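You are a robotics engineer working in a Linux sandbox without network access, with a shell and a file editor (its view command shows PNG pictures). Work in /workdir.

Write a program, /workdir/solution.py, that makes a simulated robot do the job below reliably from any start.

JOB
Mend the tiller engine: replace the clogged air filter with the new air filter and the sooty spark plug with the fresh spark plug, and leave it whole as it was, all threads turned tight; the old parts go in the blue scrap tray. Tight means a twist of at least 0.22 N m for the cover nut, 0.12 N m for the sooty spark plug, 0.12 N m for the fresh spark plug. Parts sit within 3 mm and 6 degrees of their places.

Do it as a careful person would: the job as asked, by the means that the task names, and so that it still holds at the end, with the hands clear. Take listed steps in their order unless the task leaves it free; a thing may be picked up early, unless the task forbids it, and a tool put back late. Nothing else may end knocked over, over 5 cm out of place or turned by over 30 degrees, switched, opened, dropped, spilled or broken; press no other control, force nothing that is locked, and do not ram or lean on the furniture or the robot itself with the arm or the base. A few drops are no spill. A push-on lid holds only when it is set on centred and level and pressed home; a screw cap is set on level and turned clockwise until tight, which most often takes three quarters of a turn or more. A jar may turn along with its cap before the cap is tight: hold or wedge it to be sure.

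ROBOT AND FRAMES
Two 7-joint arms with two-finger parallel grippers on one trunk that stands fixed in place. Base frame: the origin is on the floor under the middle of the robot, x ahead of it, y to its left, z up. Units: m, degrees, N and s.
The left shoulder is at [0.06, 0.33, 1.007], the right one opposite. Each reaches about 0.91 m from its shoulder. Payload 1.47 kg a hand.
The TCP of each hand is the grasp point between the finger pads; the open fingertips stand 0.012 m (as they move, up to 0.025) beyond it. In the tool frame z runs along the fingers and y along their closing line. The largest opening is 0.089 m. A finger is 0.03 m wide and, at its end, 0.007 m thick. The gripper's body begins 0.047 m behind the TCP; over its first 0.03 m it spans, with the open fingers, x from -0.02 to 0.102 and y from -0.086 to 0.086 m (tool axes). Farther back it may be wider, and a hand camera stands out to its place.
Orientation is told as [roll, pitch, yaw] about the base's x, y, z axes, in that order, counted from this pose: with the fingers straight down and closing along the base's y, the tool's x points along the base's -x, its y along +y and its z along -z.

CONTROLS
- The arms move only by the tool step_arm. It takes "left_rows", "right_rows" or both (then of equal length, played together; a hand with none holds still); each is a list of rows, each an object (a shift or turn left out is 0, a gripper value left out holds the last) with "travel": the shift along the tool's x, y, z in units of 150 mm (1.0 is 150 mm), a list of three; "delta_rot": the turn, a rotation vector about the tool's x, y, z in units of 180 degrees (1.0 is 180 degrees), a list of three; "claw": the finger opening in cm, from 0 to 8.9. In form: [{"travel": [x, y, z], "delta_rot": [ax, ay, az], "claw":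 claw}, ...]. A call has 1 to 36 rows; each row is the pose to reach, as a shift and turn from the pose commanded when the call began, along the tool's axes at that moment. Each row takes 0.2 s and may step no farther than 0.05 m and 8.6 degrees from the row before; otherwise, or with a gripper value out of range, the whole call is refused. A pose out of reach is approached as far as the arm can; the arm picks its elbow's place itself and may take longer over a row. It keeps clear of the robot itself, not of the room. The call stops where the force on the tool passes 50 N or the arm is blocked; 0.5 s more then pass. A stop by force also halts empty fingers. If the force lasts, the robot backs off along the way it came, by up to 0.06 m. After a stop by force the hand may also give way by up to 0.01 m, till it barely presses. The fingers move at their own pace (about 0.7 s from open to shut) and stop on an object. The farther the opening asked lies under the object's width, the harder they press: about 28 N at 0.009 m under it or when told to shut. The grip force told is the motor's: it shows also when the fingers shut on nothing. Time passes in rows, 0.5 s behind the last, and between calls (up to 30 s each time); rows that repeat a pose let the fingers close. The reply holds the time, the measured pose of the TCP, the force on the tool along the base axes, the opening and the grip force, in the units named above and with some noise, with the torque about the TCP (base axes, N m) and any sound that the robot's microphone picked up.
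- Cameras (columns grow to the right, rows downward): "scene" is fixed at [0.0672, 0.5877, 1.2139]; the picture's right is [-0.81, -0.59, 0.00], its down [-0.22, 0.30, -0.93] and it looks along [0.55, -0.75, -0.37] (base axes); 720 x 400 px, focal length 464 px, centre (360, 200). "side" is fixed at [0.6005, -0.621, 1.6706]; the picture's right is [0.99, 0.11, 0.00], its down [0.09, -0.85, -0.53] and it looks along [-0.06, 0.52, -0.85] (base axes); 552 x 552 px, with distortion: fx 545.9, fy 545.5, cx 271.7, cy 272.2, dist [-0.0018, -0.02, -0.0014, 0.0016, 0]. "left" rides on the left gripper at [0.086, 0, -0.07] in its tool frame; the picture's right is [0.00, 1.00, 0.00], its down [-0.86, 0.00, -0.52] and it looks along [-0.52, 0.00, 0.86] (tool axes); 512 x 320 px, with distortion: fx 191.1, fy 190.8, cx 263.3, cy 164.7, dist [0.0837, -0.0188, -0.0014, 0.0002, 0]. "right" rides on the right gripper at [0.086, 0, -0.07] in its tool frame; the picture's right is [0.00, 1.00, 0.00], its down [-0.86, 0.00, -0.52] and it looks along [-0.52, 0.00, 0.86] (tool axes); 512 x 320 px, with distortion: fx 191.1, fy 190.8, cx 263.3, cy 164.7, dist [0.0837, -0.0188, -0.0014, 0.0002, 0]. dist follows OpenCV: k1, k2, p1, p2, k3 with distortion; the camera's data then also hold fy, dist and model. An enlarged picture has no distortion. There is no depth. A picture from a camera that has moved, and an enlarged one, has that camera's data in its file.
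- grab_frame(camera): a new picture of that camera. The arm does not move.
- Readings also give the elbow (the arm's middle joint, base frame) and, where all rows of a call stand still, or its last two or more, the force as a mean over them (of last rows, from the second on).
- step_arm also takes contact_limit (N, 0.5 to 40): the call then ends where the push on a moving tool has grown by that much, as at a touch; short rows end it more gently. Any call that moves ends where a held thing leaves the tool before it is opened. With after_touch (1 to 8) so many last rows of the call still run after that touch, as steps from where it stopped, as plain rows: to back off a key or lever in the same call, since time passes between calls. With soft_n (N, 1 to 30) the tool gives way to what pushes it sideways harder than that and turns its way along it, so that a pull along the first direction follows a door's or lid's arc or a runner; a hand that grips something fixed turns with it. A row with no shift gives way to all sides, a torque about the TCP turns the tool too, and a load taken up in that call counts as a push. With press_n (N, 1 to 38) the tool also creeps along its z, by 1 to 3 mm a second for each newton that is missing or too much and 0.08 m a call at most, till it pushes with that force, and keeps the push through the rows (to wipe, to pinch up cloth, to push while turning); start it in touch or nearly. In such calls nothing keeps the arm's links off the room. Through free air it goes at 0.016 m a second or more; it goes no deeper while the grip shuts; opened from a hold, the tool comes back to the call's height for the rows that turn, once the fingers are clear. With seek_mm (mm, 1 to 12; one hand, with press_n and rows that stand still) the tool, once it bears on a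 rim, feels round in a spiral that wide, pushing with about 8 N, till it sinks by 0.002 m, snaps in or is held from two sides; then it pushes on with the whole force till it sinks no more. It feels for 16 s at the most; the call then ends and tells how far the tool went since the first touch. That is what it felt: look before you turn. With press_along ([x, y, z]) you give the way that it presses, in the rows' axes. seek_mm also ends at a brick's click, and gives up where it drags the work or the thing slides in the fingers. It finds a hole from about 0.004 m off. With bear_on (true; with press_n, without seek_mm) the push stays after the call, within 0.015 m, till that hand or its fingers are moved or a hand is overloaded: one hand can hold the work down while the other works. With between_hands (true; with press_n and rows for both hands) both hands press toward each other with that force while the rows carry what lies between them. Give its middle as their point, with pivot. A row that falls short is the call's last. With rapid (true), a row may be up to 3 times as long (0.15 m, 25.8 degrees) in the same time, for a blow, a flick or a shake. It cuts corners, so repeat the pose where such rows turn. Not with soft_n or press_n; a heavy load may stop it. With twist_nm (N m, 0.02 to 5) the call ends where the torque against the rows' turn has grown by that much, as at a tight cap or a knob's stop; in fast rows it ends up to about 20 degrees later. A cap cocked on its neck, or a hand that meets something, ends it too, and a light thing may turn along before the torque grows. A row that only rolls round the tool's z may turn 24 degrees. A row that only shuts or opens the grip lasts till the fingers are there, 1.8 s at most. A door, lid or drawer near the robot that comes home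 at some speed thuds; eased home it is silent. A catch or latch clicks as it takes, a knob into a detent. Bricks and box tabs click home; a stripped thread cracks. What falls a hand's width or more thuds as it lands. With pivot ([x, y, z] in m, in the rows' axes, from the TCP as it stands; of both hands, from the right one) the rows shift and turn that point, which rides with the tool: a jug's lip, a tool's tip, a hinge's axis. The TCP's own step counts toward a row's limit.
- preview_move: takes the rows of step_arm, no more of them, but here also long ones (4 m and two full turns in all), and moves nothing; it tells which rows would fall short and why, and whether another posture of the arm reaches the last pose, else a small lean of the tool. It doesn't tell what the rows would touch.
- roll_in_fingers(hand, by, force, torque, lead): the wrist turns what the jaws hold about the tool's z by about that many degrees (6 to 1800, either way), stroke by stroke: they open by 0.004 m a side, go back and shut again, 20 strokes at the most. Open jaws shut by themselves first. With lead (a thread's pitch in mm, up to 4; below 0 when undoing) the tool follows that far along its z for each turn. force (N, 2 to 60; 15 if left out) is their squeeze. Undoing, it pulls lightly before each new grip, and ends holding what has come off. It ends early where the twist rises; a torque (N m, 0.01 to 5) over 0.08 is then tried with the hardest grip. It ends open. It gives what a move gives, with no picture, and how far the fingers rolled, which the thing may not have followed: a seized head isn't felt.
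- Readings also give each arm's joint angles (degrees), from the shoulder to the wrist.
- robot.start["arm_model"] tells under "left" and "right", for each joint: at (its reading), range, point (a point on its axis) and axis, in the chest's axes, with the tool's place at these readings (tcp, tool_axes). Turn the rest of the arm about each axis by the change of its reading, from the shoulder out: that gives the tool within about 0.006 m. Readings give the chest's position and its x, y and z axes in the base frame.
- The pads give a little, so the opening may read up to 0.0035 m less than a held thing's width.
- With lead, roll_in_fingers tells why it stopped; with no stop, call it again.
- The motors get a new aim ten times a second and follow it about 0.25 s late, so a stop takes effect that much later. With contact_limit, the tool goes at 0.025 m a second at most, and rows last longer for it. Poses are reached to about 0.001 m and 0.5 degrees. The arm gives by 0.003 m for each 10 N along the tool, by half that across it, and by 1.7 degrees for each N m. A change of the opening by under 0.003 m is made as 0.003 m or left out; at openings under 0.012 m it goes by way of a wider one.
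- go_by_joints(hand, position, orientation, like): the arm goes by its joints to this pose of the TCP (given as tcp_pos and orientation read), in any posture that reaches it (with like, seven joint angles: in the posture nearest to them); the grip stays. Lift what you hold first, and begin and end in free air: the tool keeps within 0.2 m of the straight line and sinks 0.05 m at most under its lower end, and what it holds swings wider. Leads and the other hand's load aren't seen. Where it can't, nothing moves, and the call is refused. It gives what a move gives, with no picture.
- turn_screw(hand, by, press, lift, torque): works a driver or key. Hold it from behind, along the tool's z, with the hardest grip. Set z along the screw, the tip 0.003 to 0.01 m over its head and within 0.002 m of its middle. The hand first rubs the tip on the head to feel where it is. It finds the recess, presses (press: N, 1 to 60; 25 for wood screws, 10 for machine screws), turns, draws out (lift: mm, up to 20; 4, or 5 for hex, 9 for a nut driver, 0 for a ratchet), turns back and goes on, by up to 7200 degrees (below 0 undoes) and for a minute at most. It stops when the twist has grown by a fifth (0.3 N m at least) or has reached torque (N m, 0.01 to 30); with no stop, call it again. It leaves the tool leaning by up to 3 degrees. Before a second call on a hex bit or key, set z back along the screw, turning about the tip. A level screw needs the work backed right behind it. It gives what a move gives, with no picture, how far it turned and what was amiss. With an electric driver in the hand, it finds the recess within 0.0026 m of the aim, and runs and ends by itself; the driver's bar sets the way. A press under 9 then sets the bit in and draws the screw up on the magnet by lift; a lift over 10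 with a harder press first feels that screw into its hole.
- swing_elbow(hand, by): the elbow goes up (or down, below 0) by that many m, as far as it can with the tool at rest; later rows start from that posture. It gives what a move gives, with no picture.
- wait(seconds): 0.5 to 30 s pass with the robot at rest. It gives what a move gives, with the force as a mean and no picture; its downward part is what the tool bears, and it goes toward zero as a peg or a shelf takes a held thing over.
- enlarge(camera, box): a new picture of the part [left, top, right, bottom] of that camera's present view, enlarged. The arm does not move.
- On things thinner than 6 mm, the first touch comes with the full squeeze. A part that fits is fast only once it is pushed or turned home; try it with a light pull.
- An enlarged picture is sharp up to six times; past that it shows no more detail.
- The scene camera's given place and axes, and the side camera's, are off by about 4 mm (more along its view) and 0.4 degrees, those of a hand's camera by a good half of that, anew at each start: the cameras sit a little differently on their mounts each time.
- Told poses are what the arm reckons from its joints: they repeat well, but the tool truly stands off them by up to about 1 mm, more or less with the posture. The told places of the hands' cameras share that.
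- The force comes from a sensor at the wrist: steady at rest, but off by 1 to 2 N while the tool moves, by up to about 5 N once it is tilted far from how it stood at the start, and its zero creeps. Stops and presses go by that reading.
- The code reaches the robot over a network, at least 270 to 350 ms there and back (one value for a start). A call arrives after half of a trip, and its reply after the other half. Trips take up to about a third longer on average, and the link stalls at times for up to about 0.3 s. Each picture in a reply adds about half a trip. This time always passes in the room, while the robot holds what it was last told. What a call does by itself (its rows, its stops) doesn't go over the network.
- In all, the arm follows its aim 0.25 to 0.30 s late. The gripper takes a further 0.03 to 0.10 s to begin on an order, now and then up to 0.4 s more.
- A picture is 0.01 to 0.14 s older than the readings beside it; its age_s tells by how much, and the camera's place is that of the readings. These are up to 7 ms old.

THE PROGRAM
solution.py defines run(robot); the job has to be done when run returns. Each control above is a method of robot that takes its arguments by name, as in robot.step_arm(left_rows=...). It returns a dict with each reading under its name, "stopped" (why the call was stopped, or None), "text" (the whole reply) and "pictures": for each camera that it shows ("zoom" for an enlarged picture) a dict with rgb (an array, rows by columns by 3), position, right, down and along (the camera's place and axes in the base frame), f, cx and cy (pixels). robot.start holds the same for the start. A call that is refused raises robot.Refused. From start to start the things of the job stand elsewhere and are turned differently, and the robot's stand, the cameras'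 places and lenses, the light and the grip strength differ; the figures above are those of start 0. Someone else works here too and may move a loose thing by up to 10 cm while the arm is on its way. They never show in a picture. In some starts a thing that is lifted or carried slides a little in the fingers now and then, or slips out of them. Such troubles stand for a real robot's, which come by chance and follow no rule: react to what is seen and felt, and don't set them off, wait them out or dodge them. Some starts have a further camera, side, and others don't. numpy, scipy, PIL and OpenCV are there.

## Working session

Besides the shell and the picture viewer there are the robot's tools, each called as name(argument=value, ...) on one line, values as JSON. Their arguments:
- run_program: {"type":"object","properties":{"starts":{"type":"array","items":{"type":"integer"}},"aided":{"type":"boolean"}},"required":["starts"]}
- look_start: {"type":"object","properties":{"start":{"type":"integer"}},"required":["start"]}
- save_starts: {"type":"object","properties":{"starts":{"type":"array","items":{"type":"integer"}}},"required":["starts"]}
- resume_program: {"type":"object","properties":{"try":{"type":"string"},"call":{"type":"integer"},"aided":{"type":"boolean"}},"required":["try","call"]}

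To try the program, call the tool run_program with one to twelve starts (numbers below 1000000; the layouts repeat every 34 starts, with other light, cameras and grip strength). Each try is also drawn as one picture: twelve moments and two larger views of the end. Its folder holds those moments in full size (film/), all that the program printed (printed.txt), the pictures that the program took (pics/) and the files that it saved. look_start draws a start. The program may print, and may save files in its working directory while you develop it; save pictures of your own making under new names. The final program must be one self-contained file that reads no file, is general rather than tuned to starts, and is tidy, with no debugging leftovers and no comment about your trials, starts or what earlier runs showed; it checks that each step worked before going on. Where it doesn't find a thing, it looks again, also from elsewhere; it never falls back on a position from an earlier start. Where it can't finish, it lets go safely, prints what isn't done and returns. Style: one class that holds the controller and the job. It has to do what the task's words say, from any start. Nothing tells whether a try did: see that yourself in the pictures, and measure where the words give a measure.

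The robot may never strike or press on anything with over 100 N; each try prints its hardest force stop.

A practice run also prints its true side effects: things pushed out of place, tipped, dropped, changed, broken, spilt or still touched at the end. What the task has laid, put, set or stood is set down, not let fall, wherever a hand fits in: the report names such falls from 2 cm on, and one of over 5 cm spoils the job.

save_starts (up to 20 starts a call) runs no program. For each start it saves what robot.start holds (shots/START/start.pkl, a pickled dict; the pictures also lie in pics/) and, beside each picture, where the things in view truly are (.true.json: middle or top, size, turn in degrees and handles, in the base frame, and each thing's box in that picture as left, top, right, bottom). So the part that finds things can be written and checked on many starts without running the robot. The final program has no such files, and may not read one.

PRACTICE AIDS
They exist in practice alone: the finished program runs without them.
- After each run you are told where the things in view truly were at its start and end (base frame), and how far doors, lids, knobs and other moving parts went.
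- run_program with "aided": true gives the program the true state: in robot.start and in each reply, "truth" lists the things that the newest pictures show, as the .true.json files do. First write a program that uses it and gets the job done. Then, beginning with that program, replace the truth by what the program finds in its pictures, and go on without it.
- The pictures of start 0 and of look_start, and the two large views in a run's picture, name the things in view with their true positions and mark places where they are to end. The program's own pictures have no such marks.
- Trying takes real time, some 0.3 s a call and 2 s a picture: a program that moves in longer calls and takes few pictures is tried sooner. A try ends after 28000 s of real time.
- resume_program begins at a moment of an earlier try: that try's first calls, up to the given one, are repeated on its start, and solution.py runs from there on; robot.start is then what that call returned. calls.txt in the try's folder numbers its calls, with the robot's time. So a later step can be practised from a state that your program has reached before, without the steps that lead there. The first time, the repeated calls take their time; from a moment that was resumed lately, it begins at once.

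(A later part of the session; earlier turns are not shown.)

```bash
cd /workdir; wc -l dev/core.py dev/aided.py; cat dev/core.py
```

```text
  817 dev/core.py
  101 dev/aided.py
  918 total
"""Mend the tiller engine: fit the new air filter and the fresh spark plug, scrap the old ones.

Lengths are in mm, angles in degrees, poses are 4 x 4 matrices in the base frame.
The hand's frame sits between the fingertips: z up to the wrist, x toward the camera,
y along the closing line. A part's frame sits in the middle of its foot, z along its axis.
"""
import itertools

import cv2
import numpy as np
from numpy.linalg import inv, norm
from scipy.spatial.transform import Rotation

NUT, COVER, OLD_FILTER, NEW_FILTER = 'cover nut', 'cover', 'clogged filter', 'new filter'
OLD_PLUG, NEW_PLUG = 'sooty plug', 'fresh plug'
ENGINE, BLOCK, TRAY, LEAFLET = 'engine', 'block', 'tray', 'leaflet'

# A shape is a list of solids: (kind, colour, low corner, high corner).
# The kind is 'box', or the axis of the cylinder that fills those corners.
SHAPES = {
    ENGINE: [('box', 'plate', (-61, -40, 0), (61, 190, 4.5)),
             ('box', None, (-38, 75, 4), (38, 165, 75)),
             ('box', None, (-36.5, 83.5, 75), (36.5, 156.5, 131)),
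             ('x', 'red', (-64, 68, 1), (-38, 172, 105)),
             ('x', 'red', (-85, 80, 13), (-64, 160, 93)),
             ('box', None, (-85, 52, 68), (-68, 80, 102)),
             ('box', 'cream', (42, 75, 60), (80, 165, 125)),
             ('z', 'black', (48, 131, 125), (76, 159, 138)),
             ('box', None, (-27, 160, 65), (27, 190, 122)),
             ('box', None, (-15, -15, 35), (15, 84, 92)),
             ('box', None, (-9, -3, 4), (9, 3, 70)),
             ('z', 'black', (-42, -42, 85), (42, 42, 97)),
             ('z', None, (-3.5, -3.5, 97), (3.5, 3.5, 166))],
    NUT: [('z', 'brass', (-9, -9, 0), (9, 9, 9)),
          ('box', 'brass', (-19, -2, 5), (-7, 2, 20)),
          ('box', 'brass', (7, -2, 5), (19, 2, 20))],
    COVER: [('z', 'black', (-37, -37, 0), (37, 37, 53)),
            ('z', 'black', (-22, -22, 53), (22, 22, 67))],
    OLD_FILTER: [('z', 'brown', (-28, -28, 0), (28, 28, 48))],
    NEW_FILTER: [('z', 'orange', (-28, -28, 0), (28, 28, 48))],
    OLD_PLUG: [('z', None, (-7, -7, 0), (7, 7, 9)),
               ('z', 'brown', (-11, -11, 9), (11, 11, 24)),
               ('z', None, (-6.5, -6.5, 24), (6.5, 6.5, 55)),
               ('z', 'brown', (-3, -3, 55), (3, 3, 64.5))],
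    NEW_PLUG: [('z', 'steel', (-7, -7, 0), (7, 7, 9)),
               ('z', 'steel', (-11, -11, 9), (11, 11, 24)),
               ('z', 'white', (-6.5, -6.5, 24), (6.5, 6.5, 55)),
               ('z', 'steel', (-3, -3, 55), (3, 3, 64.5))],
    BLOCK: [('box', 'wood', (-25, -25, 0), (25, 25, 24))],
    TRAY: [('box', 'blue', (-75, -95, 0), (75, 95, 4)),
           ('box', 'blue', (-75, -95, 4), (-70, 95, 30)),
           ('box', 'blue', (70, -95, 4), (75, 95, 30)),
           ('box', 'blue', (-70, -95, 4), (70, -90, 30)),
           ('box', 'blue', (-70, 90, 4), (70, 95, 30))],
    LEAFLET: [('box', 'cream', (0, -210, 0), (3, 210, 305))],
}
# How a standing part is held: fingertips above its foot, its width, the opening to come in with,
# and the turn after which it looks the same to the fingers.
HOLDS = {NUT: (1.5, 18, 30, 180), COVER: (56, 44, 60, 15), OLD_FILTER: (23, 56, 72, 15),
         NEW_FILTER: (23, 56, 72, 15), OLD_PLUG: (13, 21, 34, 60), NEW_PLUG: (13, 21, 34, 60)}
# Where a part sits in the engine's frame, and how far it has to rise to come clear.
SEATS = {NUT: ((0, 0, 159), 7), COVER: ((0, 0, 92), 74), OLD_FILTER: ((0, 0, 92), 74),
         NEW_FILTER: ((0, 0, 92), 74), OLD_PLUG: ((0, 120, 123), 9), NEW_PLUG: ((0, 120, 123), 9)}
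TIGHT = {NUT: 0.36, NEW_PLUG: 0.22}     # N m, well above what the job asks for
PITCH = 1.25                            # of both threads
STROKES = 18                            # more than either thread needs
BLOCK_FLOOR = 14                        # the foot of a plug that stands in the block
PLUG_LENGTH, PLUG_WAIST = 64.5, 41      # the waist is where a lying plug is taken
TIPS = 25                               # the fingertips lie this far beyond the TCP
WRIST_TURN = 150                        # the wrist's free turn to either side
SPARE = 13                              # headroom for a part that has slid down in the fingers
HOVER = 55                              # the hand looks at a part from this far off


class Mender:
    """Controller and job."""

    def __init__(self, robot):
        self.robot = robot
        self.reading = robot.start
        self.hand = 'right'
        self.claw = 89
        self.bench = 740.0
        self.places = {}
        self.held = None
        self.in_hand = None
        self.taken_as = None
        self.axes = {}

    # ------------------------------------------------------------------ geometry

    @staticmethod
    def frame(position=(0, 0, 0), heading=0, pitch=0, roll=0):
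        pose = np.eye(4)
        pose[:3, :3] = Rotation.from_euler('ZYX', [heading, pitch, roll], degrees=True).as_matrix()
        pose[:3, 3] = position
        return pose

    @classmethod
    def raised(cls, pose, by):
        return cls.frame((0, 0, by)) @ pose

    @classmethod
    def backed(cls, pose, by):
        return pose @ cls.frame((0, 0, by))

    @staticmethod
    def carried(pose, points):
        return np.asarray(points, float) @ pose[:3, :3].T + pose[:3, 3]

    @staticmethod
    def wrapped(angle, period=360):
        return (angle + period / 2) % period - period / 2

    @staticmethod
    def heading(pose):
        return np.degrees(np.arctan2(-pose[0, 1], pose[1, 1]))

    @staticmethod
    def apart(one, other):
        """Distance and angle between two poses."""
        turn = Rotation.from_matrix(one[:3, :3].T @ other[:3, :3])
        return norm(one[:3, 3] - other[:3, 3]), np.degrees(turn.magnitude())

    @staticmethod
    def surface(kind, low, high, spacing):
        """Points on the surface of a solid, and their outward normals."""
        low, high = np.array(low, float), np.array(high, float)
        half = (high - low) / 2
        ticks = [np.linspace(-h, h, int(2 * h / spacing) + 2) for h in half]
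        points, normals = [], []
        for axis, side in itertools.product(range(3), (-1, 1)):
            face = [[side * half[i]] if i == axis else ticks[i] for i in range(3)]
            points.append(np.stack(np.meshgrid(*face), -1).reshape(-1, 3))
            normals.append(np.tile(side * np.eye(3)[axis], (len(points[-1]), 1)))
        points, normals = np.vstack(points), np.vstack(normals)
        if kind != 'box':
            across = [i for i in range(3) if i != 'xyz'.index(kind)]
            flat = points[:, across]
            outward = flat / np.maximum(norm(flat, axis=1, keepdims=True), 1e-9)
            points[:, across] = outward * np.abs(flat).max(1, keepdims=True)
            normals[:, across] = outward * norm(normals[:, across], axis=1, keepdims=True)
        return points + (low + high) / 2, normals

    @classmethod
    def cloud(cls, name, spacing=5):
        return np.vstack([cls.surface(kind, low, high, spacing)[0] for kind, _, low, high in SHAPES[name]])

    @staticmethod
    def distance(name, points):
        """Distance of points, given in a shape's frame, from that shape."""
        nearest = np.full(len(points), np.inf)
        for kind, _, low, high in SHAPES[name]:
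            half = np.subtract(high, low) / 2
            offset = np.abs(points - np.add(low, high) / 2)
            beyond = offset - half
            if kind != 'box':
                axis = 'xyz'.index(kind)
                radial = np.hypot(offset[:, axis - 1], offset[:, axis - 2]) - half[axis - 1]
                beyond = np.column_stack([radial, beyond[:, axis]])
            nearest = np.minimum(nearest, norm(np.maximum(beyond, 0), axis=1) + np.minimum(beyond.max(1), 0))
        return nearest

    @classmethod
    def hand_cloud(cls, opening):
        """Points on the hand; the fingers draw back as they open."""
        pad, tip, link = opening / 2, 0.0026 * (opening - 20) ** 2, 54 + 0.36 * opening
        finger = [((-15.5, pad, tip), (15.5, pad + 7, tip + 45), 5),
                  ((-8, pad + 7, tip + 4), (8, pad + 14, tip + 45), 7),
                  ((-14, pad, tip + 42), (14, pad + 20, tip + 62), 10),
                  ((-14, pad, tip + 60), (14, (pad + 20 + link) / 2, 90), 10),
                  ((-14, 40, 80), (14, link, 115), 10)]
        body = [((-26, -50, 72), (26, 50, 110), 10), ((-38, -50, 110), (38, 50, 190), 14),
                ((-57, -17, 105), (-34, 17, 153), 12), ((76, -21, 92), (110, 21, 131), 10),
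                ((36, -20, 118), (90, 20, 155), 14), ((-48, -48, 190), (48, 48, 320), 24)]
        finger, body = (np.vstack([cls.surface('box', *box)[0] for box in boxes]) for boxes in (finger, body))
        return np.vstack([finger, finger * (1, -1, 1), body])

    def gaps(self, points, skip=()):
        """The distance of points from each thing on the bench, up to 100."""
        gaps = []
        for name, place in self.places.items():
            local = self.carried(inv(place), points)
            low = np.min([solid[2] for solid in SHAPES[name]], 0) - 100
            high = np.max([solid[3] for solid in SHAPES[name]], 0) + 100
            near = local[((local > low) & (local < high)).all(1) & (name not in skip)]
            gaps.append(self.distance(name, near).min(initial=100))
        return np.array(gaps)

    def load(self, opening):
        """Points on the hand and on what it holds."""
        points = self.hand_cloud(opening)
        if self.held:
            points = np.vstack([points, self.carried(self.in_hand, self.cloud(self.held))])
        return points

    def shoulder(self, hand=None):
        chest = 1000 * np.array(self.reading['chest position'])
        return chest + (60, 330 if (hand or self.hand) == 'left' else -330, 0)

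    def stretch(self, pose, hand=None):
        """What is left of the arm's reach at a pose, and how far the wrist is turned there."""
        wrist = pose[:3, :3].T @ (pose[:3, 3] - self.shoulder(hand)) + (0, 0, 272)
        spare = 649 - np.hypot(wrist[2], norm(wrist[:2]) - 76)
        return spare, -np.degrees(np.arctan2(wrist[1], wrist[0]))

    def within_reach(self, pose, turn=WRIST_TURN):
        spare, turned = self.stretch(pose)
        return spare > 6 and abs(turned) <= turn

    def bearing(self, point):
        away = np.asarray(point)[:2] - self.shoulder()[:2]
        return np.degrees(np.arctan2(away[1], away[0]))

    # ------------------------------------------------------------------ moving

    def pose(self):
        """The hand's measured pose."""
        roll, pitch, yaw = self.reading[self.hand + '_orientation']
        tcp = self.frame(1000 * np.array(self.reading[self.hand + '_tcp_pos']), yaw, pitch, roll)
        return tcp @ self.frame((0, 0, -TIPS), 180)

    def width(self):
        return 1000 * self.reading[self.hand + '_width']

    def twist(self):
        return self.reading[self.hand + '_moment'][2]

    def rows(self, poses):
        start = inv(self.backed(self.pose(), TIPS))
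        steps = [start @ self.backed(pose, TIPS) for pose in poses]
        return {self.hand + '_rows': [
            {'travel': (step[:3, 3] * (1, -1, -1) / 150).tolist(),
             'delta_rot': (Rotation.from_matrix(step[:3, :3]).as_rotvec() * (1, -1, -1) / np.pi).tolist(),
             'claw': self.claw / 10} for step in steps]}

    def play(self, poses, **options):
        """Go through poses; tell whether the move was stopped."""
        for first in range(0, len(poses), 36):
            self.reading = self.robot.step_arm(**self.rows(poses[first:first + 36]), **options)
            if self.held and self.width() < 3:
                name, self.held = self.held, None
                raise LookupError(name)
            if self.reading['stopped']:
                return True
        return False

    def line(self, start, goal, step=35.0, turn=7.5, long_way=False):
        """Poses from start to goal; the heading turns the short way round or the long way."""
        swing = self.wrapped(self.heading(goal) - self.heading(start))
        rest = Rotation.from_matrix(start[:3, :3].T @ self.frame(heading=-swing)[:3, :3] @ goal[:3, :3])
        swing -= 360 * np.sign(swing) * long_way
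        shift = goal[:3, 3] - start[:3, 3]
        count = int(max(norm(shift) / step, np.hypot(swing, np.degrees(rest.magnitude())) / turn)) + 1
        poses = []
        for share in np.arange(1, count + 1) / count:
            pose = self.frame(start[:3, 3] + share * shift, share * swing)
            pose[:3, :3] = pose[:3, :3] @ start[:3, :3] @ Rotation.from_rotvec(share * rest.as_rotvec()).as_matrix()
            poses.append(pose)
        return poses

    def slide(self, goal, step=35.0):
        """A straight move through free air."""
        self.follow(self.line(self.pose(), goal, step))

    def settle(self, goal):
        """Go to a pose nearby as exactly as the arm can."""
        for _ in range(4):
            error = inv(goal) @ self.pose()
            if norm(error[:2, 3]) < 0.45 and abs(error[2, 3]) < 1 and self.apart(goal, self.pose())[1] < 0.4:
                break
            self.slide(goal)

    def feel(self, goal, step=1.2, force=3):
        """Go slowly toward a pose; tell whether something was met."""
        return self.play(self.line(self.pose(), goal, step), contact_limit=force)

    def set_claw(self, opening):
        self.claw = opening
        self.play([self.pose()])

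    def land(self, goal, beyond, along=None):
        """Come down on a pose: briskly at first, then by feel; tell whether something was met."""
        along = along or self.raised
        if self.feel(along(goal, 4), 3, 4):
            goal = along(goal, self.apart(goal, self.pose())[0])
        self.settle(along(goal, 3.5))
        return self.feel(along(goal, -beyond))

    def lifted(self, pose, height):
        """A pose raised to a height, and drawn in as far as the arm's reach asks."""
        pose = self.raised(pose, max(0.0, height - pose[2, 3]))
        inward = self.frame(-5 * self.frame(heading=self.bearing(pose[:3, 3]))[:3, 0])
        for _ in range(60):
            if self.stretch(pose)[0] < 4:
                pose = inward @ pose
        return pose

    def route(self, goal):
        """A clear way to a pose, as low as may be, or None."""
        start = self.pose()
        points = self.load(max(self.width(), self.claw))

        def gaps(pose):
            placed = self.carried(pose, points)
            return np.append(self.gaps(placed), placed[:, 2].min() - self.bench)

        ends = [(end, gaps(end) - 1.5) for end in (start, goal)]

        def clear(one, other, long_way=False, growth=0.0):
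            for pose in self.line(one, other, 12, 6, long_way):
                needed = np.min([gap + growth * self.apart(end, pose)[0] for end, gap in ends], 0)
                if (gaps(pose) < np.minimum(needed, 16 if growth else 6)).any():
                    return False
< truncated lines 319-505 >
            spot = self.carried(self.places[ENGINE], (x, y, 0))
            room = self.gaps(spot + np.outer((10, 40, 80), (0, 0, 1))).min()
            for turn in (0, -45, 45, -90, 90, -135, 135) if room > 55 else ():
                options.append((0.1 * np.hypot(x, y) - room + 0.05 * abs(turn),
                                self.frame(spot, self.bearing(spot) + turn) @ attitude))

        def handy(hand):
            place = hand @ self.in_hand
            if self.held == NEW_PLUG:
                return next(self.free_poses(self.waist_grasps(place)[:1], (), 18, 120), None)
            return self.stretch(self.frame(place[:3, 3] + (0, 0, 120)))[0] > 20

        self.set_down(filter(handy, self.placings(options)))

    def tray_options(self):
        """Poses of the held part in the tray: the filter upright in a corner, the plug nearly lying."""
        name, options = self.held, []
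        points = self.cloud(name)
        leans = (0, -12, -24, -32) if name == OLD_FILTER else (-47, -40, -30, -20)
        tray = self.places[TRAY]
        for lean, turn in itertools.product(leans, (0, -30, 30, -60, 60, -90, 90)):
            way = self.frame(heading=self.bearing(tray[:3, 3]) + turn)
            rocking = (lean / 2 if name == OLD_FILTER else 0, 0, 0)
            attitude = way @ self.resting(name, self.frame(pitch=lean) @ self.in_hand, np.array(rocking))
            for x, y in itertools.product(range(-34, 35, 17), range(-54, 55, 18)):
                pose = self.frame(self.carried(tray, (x, y, 4))) @ attitude
                if self.gaps(self.carried(self.raised(pose, 8), points)).min() > 6:
                    across = self.frame(heading=self.bearing(tray[:3, 3]))[:3, 1] @ tray[:3, :2] @ (x, y)
                    aside = -2 * abs(across) if name == OLD_FILTER else 0.2 * np.hypot(x, y)
                    options.append((3 * abs(lean - leans[0]) + 0.1 * abs(turn) + aside, pose))
        return options

    def lay_in_tray(self):
        """Set the held part down in the tray, after a look at the tray from above it."""
        for _ in range(4):
            tray = self.places[TRAY]
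            self.travel(self.raised(pose, 50) for pose in self.placings(self.tray_options()))
            self.locate(TRAY)
            if OLD_FILTER in self.places:
                self.places[OLD_FILTER] = self.places[TRAY] @ inv(tray) @ self.places[OLD_FILTER]
            if self.apart(tray, self.places[TRAY])[0] < 8:
                break
        name = self.held
        self.set_down(self.placings(self.tray_options()))
        self.locate(name)

    # ------------------------------------------------------------------ the engine's parts

    def seat(self, name):
        """Where a part belongs."""
        seat = self.places[ENGINE] @ self.frame(SEATS[name][0], 90)
        seat[:2, 3] = self.axes.get(SEATS[name][0][:2], seat[:2, 3])
        return seat

    def on_seat(self, name):
        offset = (inv(self.seat(name)) @ self.places[name])[:3, 3]
        return norm(offset[:2]) < 8 and abs(offset[2]) < 12

    def in_tray(self, name):
        middle = self.carried(inv(self.places[TRAY]) @ self.places[name], self.cloud(name).mean(0))
        return (np.abs(middle) < (68, 88, 45)).all()

    def turned_grasp(self, name, side):
        """The grasp of a threaded part that leaves the wrist the longest stroke away from one side."""
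        place = self.places[name]
        height, _, _, period = HOLDS[name]
        end = self.bearing(place[:3, 3]) + side * WRIST_TURN
        heading = end - side * ((side * (end - self.heading(place)) + 3) % period - 3)
        return self.frame(place[:3, 3] + (0, 0, height), heading)

    def wrist_turn(self):
        return self.stretch(self.pose())[1]

    def roll(self, angle, step=22, pitch=0.0, **options):
        """Turn the hand about its own axis; return the angle turned and whether it was stopped."""
        start = self.pose()
        angles = np.linspace(0, angle, int(abs(angle) / step) + 2)[1:]
        stopped = self.play([start @ self.frame((0, 0, pitch * a / 360), a) for a in angles], **options)
        return self.wrist_turn() - self.stretch(start)[1], stopped

    def regrip(self, side):
        """Let go of the threaded part, swing the wrist to one side and grip it again."""
        name = self.held
        self.release(46 if name == NUT else 34)
        self.places[name][:2, 3] = self.seat(name)[:2, 3]
        grasp = self.turned_grasp(name, side)
        self.roll(self.stretch(grasp)[1] - self.wrist_turn())
        self.settle(grasp)
        if not self.close_on(name, HOLDS[name][1] + 2):
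            raise RuntimeError(f'lost the grip on the {name}')

    def note_level(self, height):
        """Note that the held part stands on its thread at a height above its seat."""
        place = self.frame(self.seat(self.held)[:3, 3] + (0, 0, height), self.heading(self.pose()))
        self.in_hand = inv(self.pose()) @ place

    def comes_free(self):
        """Pull lightly at the held part: lift it clear if it comes, else go back."""
        start = self.pose()
        if not self.feel(self.raised(start, 9), 1.5, 4):
            return True
        self.play([self.raised(self.pose(), start[2, 3] - self.pose()[2, 3])])
        return False

    def grip_threaded(self, name):
        """Grip the nut or the old plug where it sits."""
        self.claw = HOLDS[name][2]
        self.travel([self.backed(self.turned_grasp(name, -1), HOVER)])
        self.locate(name)
        grasp = self.turned_grasp(name, -1)
        self.settle(self.backed(grasp, 35))
        if name == NUT:
            self.land(grasp, 8)
            self.log('knob', self.pose()[2, 3] - self.bench)
        elif self.feel(grasp, 4, 4):
            raise RuntimeError(f'something is in the way of the {name}')
        self.settle(grasp)
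        if not self.close_on(name, HOLDS[name][1] + 2):
            raise RuntimeError(f'the {name} could not be gripped')
        if name != NUT:
            self.square_up()

    def unscrew(self, name):
        """Undo a threaded part and end holding it; the hand's path tells where its axis is."""
        self.grip_threaded(name)
        grips, turned = [], 0.0
        for _ in range(STROKES):
            stroke = WRIST_TURN - self.wrist_turn()
            grips.append(self.pose())
            for _ in range(2):
                turned += self.roll(stroke / 2, pitch=PITCH)[0]
                grips.append(self.pose())
            across = np.array([grip[:2, 1] for grip in grips])
            offsets = [grip[:2, 1] @ grip[:2, 3] for grip in grips]
            self.axes[SEATS[name][0][:2]] = np.linalg.lstsq(across, offsets, rcond=None)[0]
            self.note_level(min(PITCH * turned / 360, 7))
            if turned > 720 and self.comes_free():
                self.note_attitude()
                self.log('free', name, turned, self.seat(name)[:2, 3])
                return
            self.regrip(-1)
        raise RuntimeError(f'the {name} does not come off')

    def upright_in_hand(self):
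        """The hand's pose that stands the held part upright at the origin, with the hand's heading 0."""
        hand = inv(self.in_hand)
        return self.frame(heading=-self.heading(hand)) @ hand

    def over_seat(self, turns):
        """Carry the held part to above its seat; return the hand's pose that has it seated."""
        seat, rise = self.seat(self.held)[:3, 3], SEATS[self.held][1] + SPARE
        poses = [self.frame(seat + (0, 0, rise), self.bearing(seat) + turn) @ self.upright_in_hand() for turn in turns]
        return self.raised(self.travel(pose for pose in poses if self.within_reach(pose, 160)), -rise)

    def screw_in(self):
        """Start the held part on its thread, run it down and tighten it."""
        name = self.held
        home = self.over_seat((WRIST_TURN, 120, 90, 60))
        for shift in (0, 1.5, -1.5, 3, -3):
            self.land(self.raised(home, SEATS[name][1]) @ self.frame((shift, 0, 0)), 8)
            self.log('start', name, shift, self.pose()[2, 3] - home[2, 3])
            turned = -self.roll(-WRIST_TURN - self.wrist_turn(), 12, PITCH, twist_nm=0.15)[0]
            if not self.comes_free():
                break
            self.roll(turned)
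        else:
            raise RuntimeError(f'the {name} does not take on its thread')
        seated = False
        for _ in range(STROKES):
            self.note_level(max(6.4 - PITCH * turned / 360, 0))
            self.regrip(1)
            if seated and self.tighten():
                break
            angle, seated = self.roll(-WRIST_TURN - self.wrist_turn(), 12, PITCH, twist_nm=0.15)
            turned -= angle
        else:
            raise RuntimeError(f'the {name} does not get tight')
        self.log('tight', name, turned)
        self.release(46 if name == NUT else 34)
        self.withdraw()

    def tighten(self):
        """Turn the seated part on in small steps; tell whether the twist has come up to its mark."""
        mark, idle = TIGHT[self.held], self.twist()
        angle, stopped = self.roll(-85, 2.5, PITCH, twist_nm=0.7 * mark)
        twists = [0.0]
        for _ in range(18 if stopped else 0):
            self.roll(-1.8)
            twists.append(self.twist() - idle)
            if np.mean(twists[-2:]) > mark:
                break
        self.log('tighten', angle, np.array(twists), self.width())
        return np.mean(twists[-2:]) > mark

    def slip_on(self):
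        """Lower the held filter or cover over the stud onto its seat."""
        name = self.held
        home = self.over_seat((np.clip(self.wrist_turn(), -120, 120), 0, -90, 90))
        self.settle(self.raised(home, SEATS[name][1] + SPARE))
        for _ in range(3):
            self.feel(self.raised(home, -4), 2.5, 4)
            self.log('slip_on', name, self.pose()[2, 3] - home[2, 3])
            if self.pose()[2, 3] - home[2, 3] < SPARE:
                break
            self.play([self.pose()] * 3, press_n=8, seek_mm=5)
            self.log('seek', name, self.pose()[2, 3] - home[2, 3])
            home[:2, 3] = self.pose()[:2, 3]
        else:
            raise RuntimeError(f'the {name} does not go onto the stud')
        self.release(HOLDS[name][2])
        self.places[name] = self.seat(name)
        self.withdraw()

    def by_waist(self):
        """Whether the plug is held so that the hand can stand it up."""
        tip = self.in_hand[:3, 3]
        return self.in_hand[0, 2] > 0.9 and self.in_hand[2, 2] > 0 and tip[0] < -34 and self.width() < 16

    def stand_in_block(self):
        """Stand the plug, held from the side, in the block's hole."""
        block = self.places[BLOCK]
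        mouth = self.carried(block, (0, 0, 24))
        options = [(abs(turn - 60), self.frame(mouth, self.bearing(mouth) + turn) @ self.upright_in_hand(), 26)
                   for turn in (*range(40, 101, 10), *range(-100, -39, 10))]
        goal, _ = next(self.free_poses(options, [BLOCK], 10, 180), (None, None))
        if goal is None:
            raise RuntimeError('no room for the hand at the block')
        hanging = self.frame(goal[:3, 3] + (0, 0, 50), self.heading(goal))
        hanging = self.travel(self.raised(hanging, by) for by in (0, 50, 100))
        self.raise_elbow()
        self.travel([self.raised(goal, SPARE)])
        self.log('level', np.round(self.reading[self.hand + '_joint angles']), self.reading[self.hand + '_elbow'])
        way = self.frame(heading=self.heading(goal))[:3, :2]
        for shift in ((0, 0), (1.5, 0), (-1.5, 0), (3, 0), (-3, 0), (0, 1.5), (0, -1.5), (4.5, 0), (-4.5, 0)):
            self.land(self.frame(way @ shift) @ goal, 14)
            depth = goal[2, 3] - self.pose()[2, 3]
            self.log('block', shift, depth)
            if depth > 6:
                break
            self.slide(self.raised(self.pose(), 5))
        else:
            raise RuntimeError('the plug does not go into the block')
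        self.release(26)
        self.places[NEW_PLUG] = self.frame(block[:3, 3] + (0, 0, BLOCK_FLOOR), self.heading(goal) + 90)
        self.withdraw()
        self.travel([hanging])
        self.raise_elbow()
        self.log('back', np.round(self.reading[self.hand + '_joint angles']), self.reading[self.hand + '_elbow'])

    def raise_elbow(self):
        if self.reading[self.hand + '_elbow'][2] < self.shoulder()[2] / 1000 + 0.2:
            self.reading = self.robot.swing_elbow(hand=self.hand, by=0.25)

    # ------------------------------------------------------------------ the job

    def choose_hand(self):
        """Of the hands that reach the engine, work with the one nearer the block; put the other aside."""
        spots = [self.raised(self.seat(COVER), 145), self.raised(self.seat(OLD_PLUG), 65)]

        def merit(hand):
            return (min(5, *(self.stretch(spot, hand)[0] for spot in spots)),
                    self.stretch(self.places[BLOCK], hand)[0])

        for self.hand, aside in zip(sorted(('left', 'right'), key=merit), (True, False)):
            side = 1 if self.hand == 'left' else -1
            self.roll(-side * self.reading[self.hand + '_joint angles'][6])
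            if aside:
                self.slide(self.frame(self.shoulder() + (240, 120 * side, 120), 27 * side))

    def remove(self, name):
        """Take a part off the engine and end holding it."""
        if name in (NUT, OLD_PLUG):
            self.unscrew(name)
        else:
            self.take(name)
            self.slide(self.raised(self.pose(), SEATS[name][1] + SPARE), 12)

    def put_aside(self, name):
        if self.on_seat(name):
            self.remove(name)
            self.park()

    def scrap(self, name):
        if name not in self.places:
            self.places[name] = self.seat(name)
        if self.on_seat(name):
            self.remove(name)
        elif not self.in_tray(name):
            self.take(name)
        if self.held:
            self.lay_in_tray()

    def fit(self, name):
        """Bring a part into the hand so that it hangs straight, and put it on the engine."""
        for _ in range(5):
            self.take(name)
            if self.in_hand[2, 2] > 0.995:
                return self.screw_in() if name in TIGHT else self.slip_on()
            if name == NEW_PLUG and self.by_waist():
                self.stand_in_block()
            else:
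                self.park()
        raise RuntimeError(f'the {name} cannot be taken upright')

    def do(self, step, name):
        """Do a step; if the part slips from the fingers, find it and begin the step again."""
        for _ in range(4):
            try:
                return step(name)
            except LookupError:
                self.recover(name)
        raise RuntimeError(f'the {name} keeps slipping')

    def steps(self):
        return [(self.put_aside, NUT), (self.put_aside, COVER), (self.scrap, OLD_FILTER), (self.fit, NEW_FILTER),
                (self.fit, COVER), (self.fit, NUT), (self.scrap, OLD_PLUG), (self.fit, NEW_PLUG)]
```

```bash
cd /workdir; cat dev/aided.py; cat dev/p2.py; cat dev/util.py; cat dev/base.py | head -80
```

```text
import json, traceback
TRUE = {NUT: 'cover nut', COVER: 'air cleaner cover', OLD_FILTER: 'clogged air filter', NEW_FILTER: 'new air filter',
        OLD_PLUG: 'sooty spark plug', NEW_PLUG: 'fresh spark plug', TRAY: 'blue scrap tray'}
HEIGHT = {NUT: 20, COVER: 67, OLD_FILTER: 48, NEW_FILTER: 48, OLD_PLUG: 64.5, NEW_PLUG: 64.5}
class Aided(Mender):
    def __init__(s, robot):
        super().__init__(robot); s.truth = {}; s.note(robot.start); s.shots = []
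    def note(s, rep):
        tr = rep.get('truth') or []
        for t in tr: s.truth[t['name']] = t
        return [t['name'] for t in tr]
    def log(s, *a):
        with open('log.txt', 'a') as f: print(f"{s.reading['time_s']:.0f} c{s.robot.count}", *[np.round(x, 2) if isinstance(x, (float, np.ndarray)) else x for x in a], file=f)
    def true_place(s, name):
        t = s.truth[TRUE[name]]
        if name == TRAY: return s.frame(np.array(t['top']) * 1000 - (0, 0, 4), t['yaw'] + 90)
        c = np.array(t['centre']) * 1000
        P = s.frame(c, t['yaw'], 0, t['tilt'])
        return s.backed(P, -HEIGHT[name] / 2)
    def zoom_at(s, point, radius, tag):
        pic = s.robot.grab_frame(camera=s.hand); s.note(pic); pic = pic['pictures'][s.hand]
        d = np.array(point) / 1000 - pic['position']; z = d @ pic['along']
        x, y = d @ pic['right'] / z, d @ pic['down'] / z; g = 1 + 0.0837 * (x * x + y * y) - 0.0188 * (x * x + y * y) ** 2
        u, v = pic['cx'] + pic['f'] * x * g, pic['cy'] + pic['f'] * y * g
        r = min(max(radius / 1000 / z * pic['f'], 27), 159)
        u = np.clip(u, 1.6 * r, 512 - 1.6 * r); v = np.clip(v, r, 320 - r)
        rep = s.robot.enlarge(camera=s.hand, box=[int(u - 1.6 * r), int(v - r), int(u + 1.6 * r), int(v + r)]); s.note(rep)
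        s.shots.append({'tag': tag, 'position': list(map(float, rep['pictures']['zoom']['position'])), 'f': float(rep['pictures']['zoom']['f']), 'pose': s.pose().tolist(), 'width': s.width(), 'hand': s.hand, 'held': s.held,
                        'in_hand': None if s.held is None else s.in_hand.tolist(), 'truth': dict(s.truth)})
        json.dump(s.shots, open('shots.json', 'w'))
    def locate(s, name):
        old = s.places[name]
        s.zoom_at(s.carried(old, s.cloud(name).mean(0)), 130 if name == TRAY else 50, name)
        if TRUE.get(name) in s.truth and not (name == OLD_PLUG and s.truth[TRUE[name]]['tilt'] > 10):
            s.places[name] = s.true_place(name)
            if s.apart(old, s.places[name])[0] > 2.5: s.log('moved', name, old[:3, 3], s.places[name][:3, 3], s.truth[TRUE[name]].get('tilt'))
    def check(s, tag):
        name = s.held; P = s.pose() @ s.in_hand
        s.zoom_at(s.carried(P, s.cloud(name).mean(0)), 45, 'held ' + name)
        if TRUE[name] in s.truth:
            t = s.truth[TRUE[name]]; c = s.carried(P, (0, 0, HEIGHT[name] / 2))
            s.log('held', tag, name, 'off', np.round(s.pose()[:3, :3].T @ (np.array(t['centre']) * 1000 - c), 1), 'tilt', t['tilt'], round(np.degrees(np.arccos(min(P[2, 2], 1)))), 'w', s.width(), 'g', s.reading[s.hand + '_grasp_force'])
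    def travel(s, goals):
        goal = super().travel(goals)
        if s.held: s.check('travel')
        return goal
    def survey(s):
        stud = np.array(s.truth['cover nut']['centre']) * 1000
        E = s.places[ENGINE] = s.frame((stud[0], stud[1], 740))
        s.places[BLOCK] = E @ s.frame((-50, -140, 0))
        s.places[LEAFLET] = E @ s.frame((215, 150, 0), 0, 30)
        s.choose_hand()
        mid = s.carried(E, (20, 40, 0)); b = s.bearing(mid)
        for y in (-80, 160):
            cam = s.carried(E, (-40, y, 420))
            P = s.frame(cam, s.bearing(cam), -30) @ s.frame((-86, 0, -95))
            s.places.update({n: s.seat(n) for n in (NUT, COVER, OLD_PLUG)})
            s.travel([P]); s.zoom_at(s.carried(E, (30, y, 0)), 250, 'overview')
        for n in (NEW_FILTER, NEW_PLUG, TRAY): s.places[n] = s.true_place(n)
        s.claw = 60
        for turn in (100, -20):
            c = s.seat(NUT)[:3, 3]
            s.travel([s.frame(c + (0, 0, HOVER), s.bearing(c) + turn)]); s.zoom_at(c - (0, 0, 10), 55, 'calib')
        s.log('hand', s.hand)
    def recover(s, name):
        P = s.pose() @ s.in_hand
        s.log('DROP', name, 'at', P[:3, 3], s.reading['stopped'])
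        s.places[name] = P; s.set_claw(70); s.reading = s.robot.wait(seconds=1)
        del s.places[name]
        c = P[:3, 3].copy(); c[2] = 740; cam = c + (-30, 0, 330)
        s.travel([s.frame(cam, s.bearing(cam), -25) @ s.frame((-86, 0, -95))])
        s.zoom_at(c, 200, 'dropped ' + name)
        s.places[name] = s.true_place(name); t = s.truth[TRUE[name]]
        s.zoom_at(np.array(t['centre']) * 1000, 60, 'dropped2 ' + name)
        s.log('  lies', t['centre'], t['yaw'], t['tilt'])
        if t['tilt'] > 10: raise RuntimeError('tipped')
class Watchdog:
    def __init__(s, robot, calls=1100, seconds=1700):
        s.robot, s.count, s.calls, s.start, s.Refused = robot, 0, calls, robot.start, robot.Refused
        s.until = robot.start['time_s'] + seconds; s.now = 0
    def __getattr__(s, name):
        def call(**kw):
            s.count += 1
            if s.count > s.calls or s.now > s.until: raise KeyboardInterrupt('watchdog')
            rep = getattr(s.robot, name)(**kw); s.now = rep.get('time_s') or s.now
            if name == 'preview_move' and 'every row is in reach' not in rep['text']:
                with open('log.txt', 'a') as f: print('   preview:', rep['text'][:200], file=f)
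            return rep
        return call
def run(robot):
    import pickle
    m = Aided(Watchdog(robot))
    try:
        m.survey()
        for i, (step, name) in enumerate(m.steps()):
            pickle.dump({k: v for k, v in vars(m).items() if k not in ('robot', 'shots', 'reading')}, open(f'state{i}.pkl', 'wb'))
            m.log('step', i, name); m.do(step, name)
        m.log('DONE'); print('DONE')
    except BaseException as e:
        m.log('FAILED', traceback.format_exc()[-900:], m.reading['stopped'], m.reading[m.hand + '_joint angles']); print('FAILED', repr(e)[:150])
import sys,pickle,glob,json,time; sys.path.insert(0,'/workdir')
from solution import *
class R:
    def preview_move(s,**k): print('   preview asked',len(list(k.values())[0])); return {'text':'every row is in reach'}
def mk(st):
    r=R(); r.start=pickle.load(open(f'/workdir/shots/{st}/start.pkl','rb'))
    m=Aided(r); m.axes={}
    for f in glob.glob(f'/workdir/shots/{st}/pics/*.true.json'):
        for t in json.load(open(f))['things']: m.truth[t['name']]=t
    stud=np.array(m.truth['cover nut']['centre'])*1000
    E=m.places[ENGINE]=m.frame((stud[0],stud[1],740)); m.places[BLOCK]=E@m.frame((-50,-140,0)); m.places[LEAFLET] = E @ m.frame((170, 150, 0), 0, 30)
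    m.places.update({n:m.seat(n) for n in (NUT,COVER,OLD_PLUG)})
    for n in (NEW_FILTER,NEW_PLUG,TRAY): m.places[n]=m.true_place(n)
    m.hand='left' if st==30 else 'right'
    return m
def setpose(m,P,w):
    m.pose=lambda:P; m.width=lambda:w
if __name__=='__main__':
    m=mk(6); pl=m.places.pop(OLD_PLUG); m.places.pop(NEW_FILTER); m.places[OLD_FILTER]=m.frame((596,224,744))
    P=m.frame(pl[:3,3]+(0,0,17+13),m.bearing(pl[:3,3])+150); setpose(m,P,20.8); m.claw=0
    m.held=OLD_PLUG; m.in_hand=m.frame((0,0,-13))
    def trav(goals):
        n=0
        for g in goals:
            n+=1
            if n<4: print(np.round(g[:3,3]),m.stretch(g),m.route(g) is not None)
        print('goals',n); raise SystemExit
    m.travel=trav; m.scrap()
import json, cv2, numpy as np, sys
sys.path.insert(0,'/workdir/dev')
from base import *
def load(f):
    f=f[:-4] if f.endswith('.png') else f
    d=json.load(open(f+'.json')); d={k:(np.array(v) if isinstance(v,list) else v) for k,v in d.items()}
    d['rgb']=cv2.imread(f+'.png')[:,:,::-1].copy(); return d
def rect(pic,O,ax,ay,xr,yr,res,grid=0.01,gain=1.0):
    xs=np.arange(xr[0],xr[1],res); ys=np.arange(yr[0],yr[1],res)
    X,Y=np.meshgrid(xs,ys); P=np.array(O)+X[...,None]*np.array(ax)+Y[...,None]*np.array(ay)
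    uv=project(pic,P.reshape(-1,3)).reshape(*X.shape,2).astype(np.float32)
    im=cv2.remap(pic['rgb'],uv[...,0],uv[...,1],cv2.INTER_CUBIC)[:,:,::-1].copy()
    im=(255*(im/255.)**(1/gain)).astype(np.uint8); ov=im.copy()
    for g in np.arange(np.ceil(xr[0]/grid),xr[1]/grid):
        u=int(round((g*grid-xr[0])/res)); cv2.line(ov,(u,0),(u,im.shape[0]),(0,255,255) if g else (0,0,255),1)
    for g in np.arange(np.ceil(yr[0]/grid),yr[1]/grid):
        u=int(round((g*grid-yr[0])/res)); cv2.line(ov,(0,u),(im.shape[1],u),(0,255,255) if g else (0,0,255),1)
    im=cv2.addWeighted(im,0.72,ov,0.28,0)
    for g in np.arange(np.ceil(xr[0]/grid),xr[1]/grid):
        u=int(round((g*grid-xr[0])/res)); cv2.putText(im,str(int(round(g*grid*1000))),(u-8,10),0,0.35,(0,255,0),1)
    for g in np.arange(np.ceil(yr[0]/grid),yr[1]/grid):
        u=int(round((g*grid-yr[0])/res)); cv2.putText(im,str(int(round(g*grid*1000))),(0,u+3),0,0.35,(0,255,0),1)
    return im
def hcat(ims):
    h=max(i.shape[0] for i in ims); return np.hstack([np.pad(i,((0,h-i.shape[0]),(0,4),(0,0))) for i in ims])
def vcat(ims):
    w=max(i.shape[1] for i in ims); return np.vstack([np.pad(i,((0,4),(0,w-i.shape[1]),(0,0))) for i in ims])
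import numpy as np, cv2
from scipy.spatial.transform import Rotation as Rot
R0 = np.diag([-1.0, 1.0, -1.0])
def ori2R(o): return Rot.from_euler('xyz', o, degrees=True).as_matrix() @ R0
def R2ori(R): return Rot.from_matrix(R @ R0).as_euler('xyz', degrees=True)
def down(yaw): return ori2R([0, 0, yaw])
class Base:
    def __init__(s, robot):
        s.r = robot; s.last = robot.start
        s.cmd = {h: s.pose(h) for h in ('left', 'right')}
        s.truth = {}
        s.note(robot.start)
    def note(s, rep):
        if 'left_tcp_pos' in rep: s.last = rep
        tr = rep.get('truth')
        if tr:
            if isinstance(tr, dict): tr = tr.get('things', tr)
            for t in tr: s.truth[t['name']] = t
        return rep
    def pose(s, h): return np.array(s.last[h + '_tcp_pos']), ori2R(s.last[h + '_orientation'])
    def sync(s, h): s.cmd[h] = s.pose(h)
    def move(s, h, p=None, R=None, claw=None, step=0.04, rstep=8.0, hold=0, **kw):
        p0, Ra = s.cmd[h]
        p = p0 if p is None else np.array(p, float); R = Ra if R is None else R
        rv = Rot.from_matrix(Ra.T @ R).as_rotvec()
        n = max(1, int(np.ceil(max(np.linalg.norm(p - p0) / step, np.degrees(np.linalg.norm(rv)) / rstep))))
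        poses = [(p0 + (p - p0) * k / n, Ra @ Rot.from_rotvec(rv * k / n).as_matrix()) for k in range(1, n + 1)]
        poses += [poses[-1]] * hold
        while poses:
            part, poses = poses[:36], poses[36:]
            pc, Rc = s.cmd[h]
            rows = []
            for q, Q in part:
                row = {'travel': (Rc.T @ (q - pc) / 0.15).tolist(), 'delta_rot': (Rot.from_matrix(Rc.T @ Q).as_rotvec() / np.pi).tolist()}
                if claw is not None: row['claw'] = claw * 100
                rows.append(row)
            rep = s.note(s.r.step_arm(**{h + '_rows': rows}, **kw))
            if rep['stopped'] or 'press_n' in kw or 'soft_n' in kw:
                s.sync(h); break
            s.cmd[h] = part[-1]
        return rep
    def show(s, h, tag=''):
        l = s.last
        print(tag, 't', l['time_s'], l[h + '_tcp_pos'], l[h + '_orientation'], 'F', l[h + '_wrist_force'], 'M', l[h + '_moment'], 'w', l[h + '_width'], 'g', l[h + '_grasp_force'], 'stop', (l['stopped'] or '')[:70])
def project(pic, P):
    d = np.atleast_2d(P) - pic['position']
    x = d @ pic['right'] / (d @ pic['along']); y = d @ pic['down'] / (d @ pic['along'])
    if pic.get('dist') is not None:
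        k1, k2, p1, p2, k3 = pic['dist']; r2 = x * x + y * y
        g = 1 + k1 * r2 + k2 * r2 ** 2 + k3 * r2 ** 3
        x, y = x * g + 2 * p1 * x * y + p2 * (r2 + 2 * x * x), y * g + p1 * (r2 + 2 * y * y) + 2 * p2 * x * y
    return np.stack([pic['cx'] + pic['f'] * x, pic['cy'] + pic.get('fy', pic['f']) * y], -1)
def box_at(pic, P, rad):
    u, v = project(pic, P)[0]
    r = rad * pic['f'] / np.dot(np.array(P) - pic['position'], pic['along'])
    H, W = pic['rgb'].shape[:2]
    return [int(np.clip(u - r, 0, W - 20)), int(np.clip(v - r, 0, H - 20)), int(np.clip(u + r, 20, W)), int(np.clip(v + r, 20, H))]
def _go(s, h, p=None, R=None, tol=0.0004, **kw):
    p = s.cmd[h][0] if p is None else np.array(p, float); R = s.cmd[h][1] if R is None else R
    rep = s.move(h, p, R, **kw)
    for k in range(4):
        if rep['stopped']: return rep
        pm, Rm = s.pose(h)
        if np.linalg.norm(pm - p) < tol and np.degrees(Rot.from_matrix(Rm.T @ R).magnitude()) < 0.25: break
        s.sync(h); rep = s.move(h, p, R)
    return rep
Base.go = _go
def _t(s, n):
    t = s.truth[n]; return f"{n}: {t['centre']} yaw {t['yaw']} tilt {t['tilt']} {t['foot_top_z']}"
Base.t = _t
def _extra(s):
    return [l for l in s.last['text'].split('\n') if not l.startswith(('left_', 'right_', 'chest', 'time_s', 'right joints', 'left joints'))]
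Base.extra = _extra
def _zs(s, P, r=0.05):
    if not hasattr(s, 'sc'): s.sc = s.note(s.r.grab_frame(camera='scene'))['pictures']['scene']
    return s.note(s.r.enlarge(camera='scene', box=box_at(s.sc, P, r)))
def _zh(s, h, P, r=0.04):
    pic = s.note(s.r.grab_frame(camera=h))['pictures'][h]
    return s.note(s.r.enlarge(camera=h, box=box_at(pic, P, r)))
Base.zs = _zs; Base.zh = _zh
```

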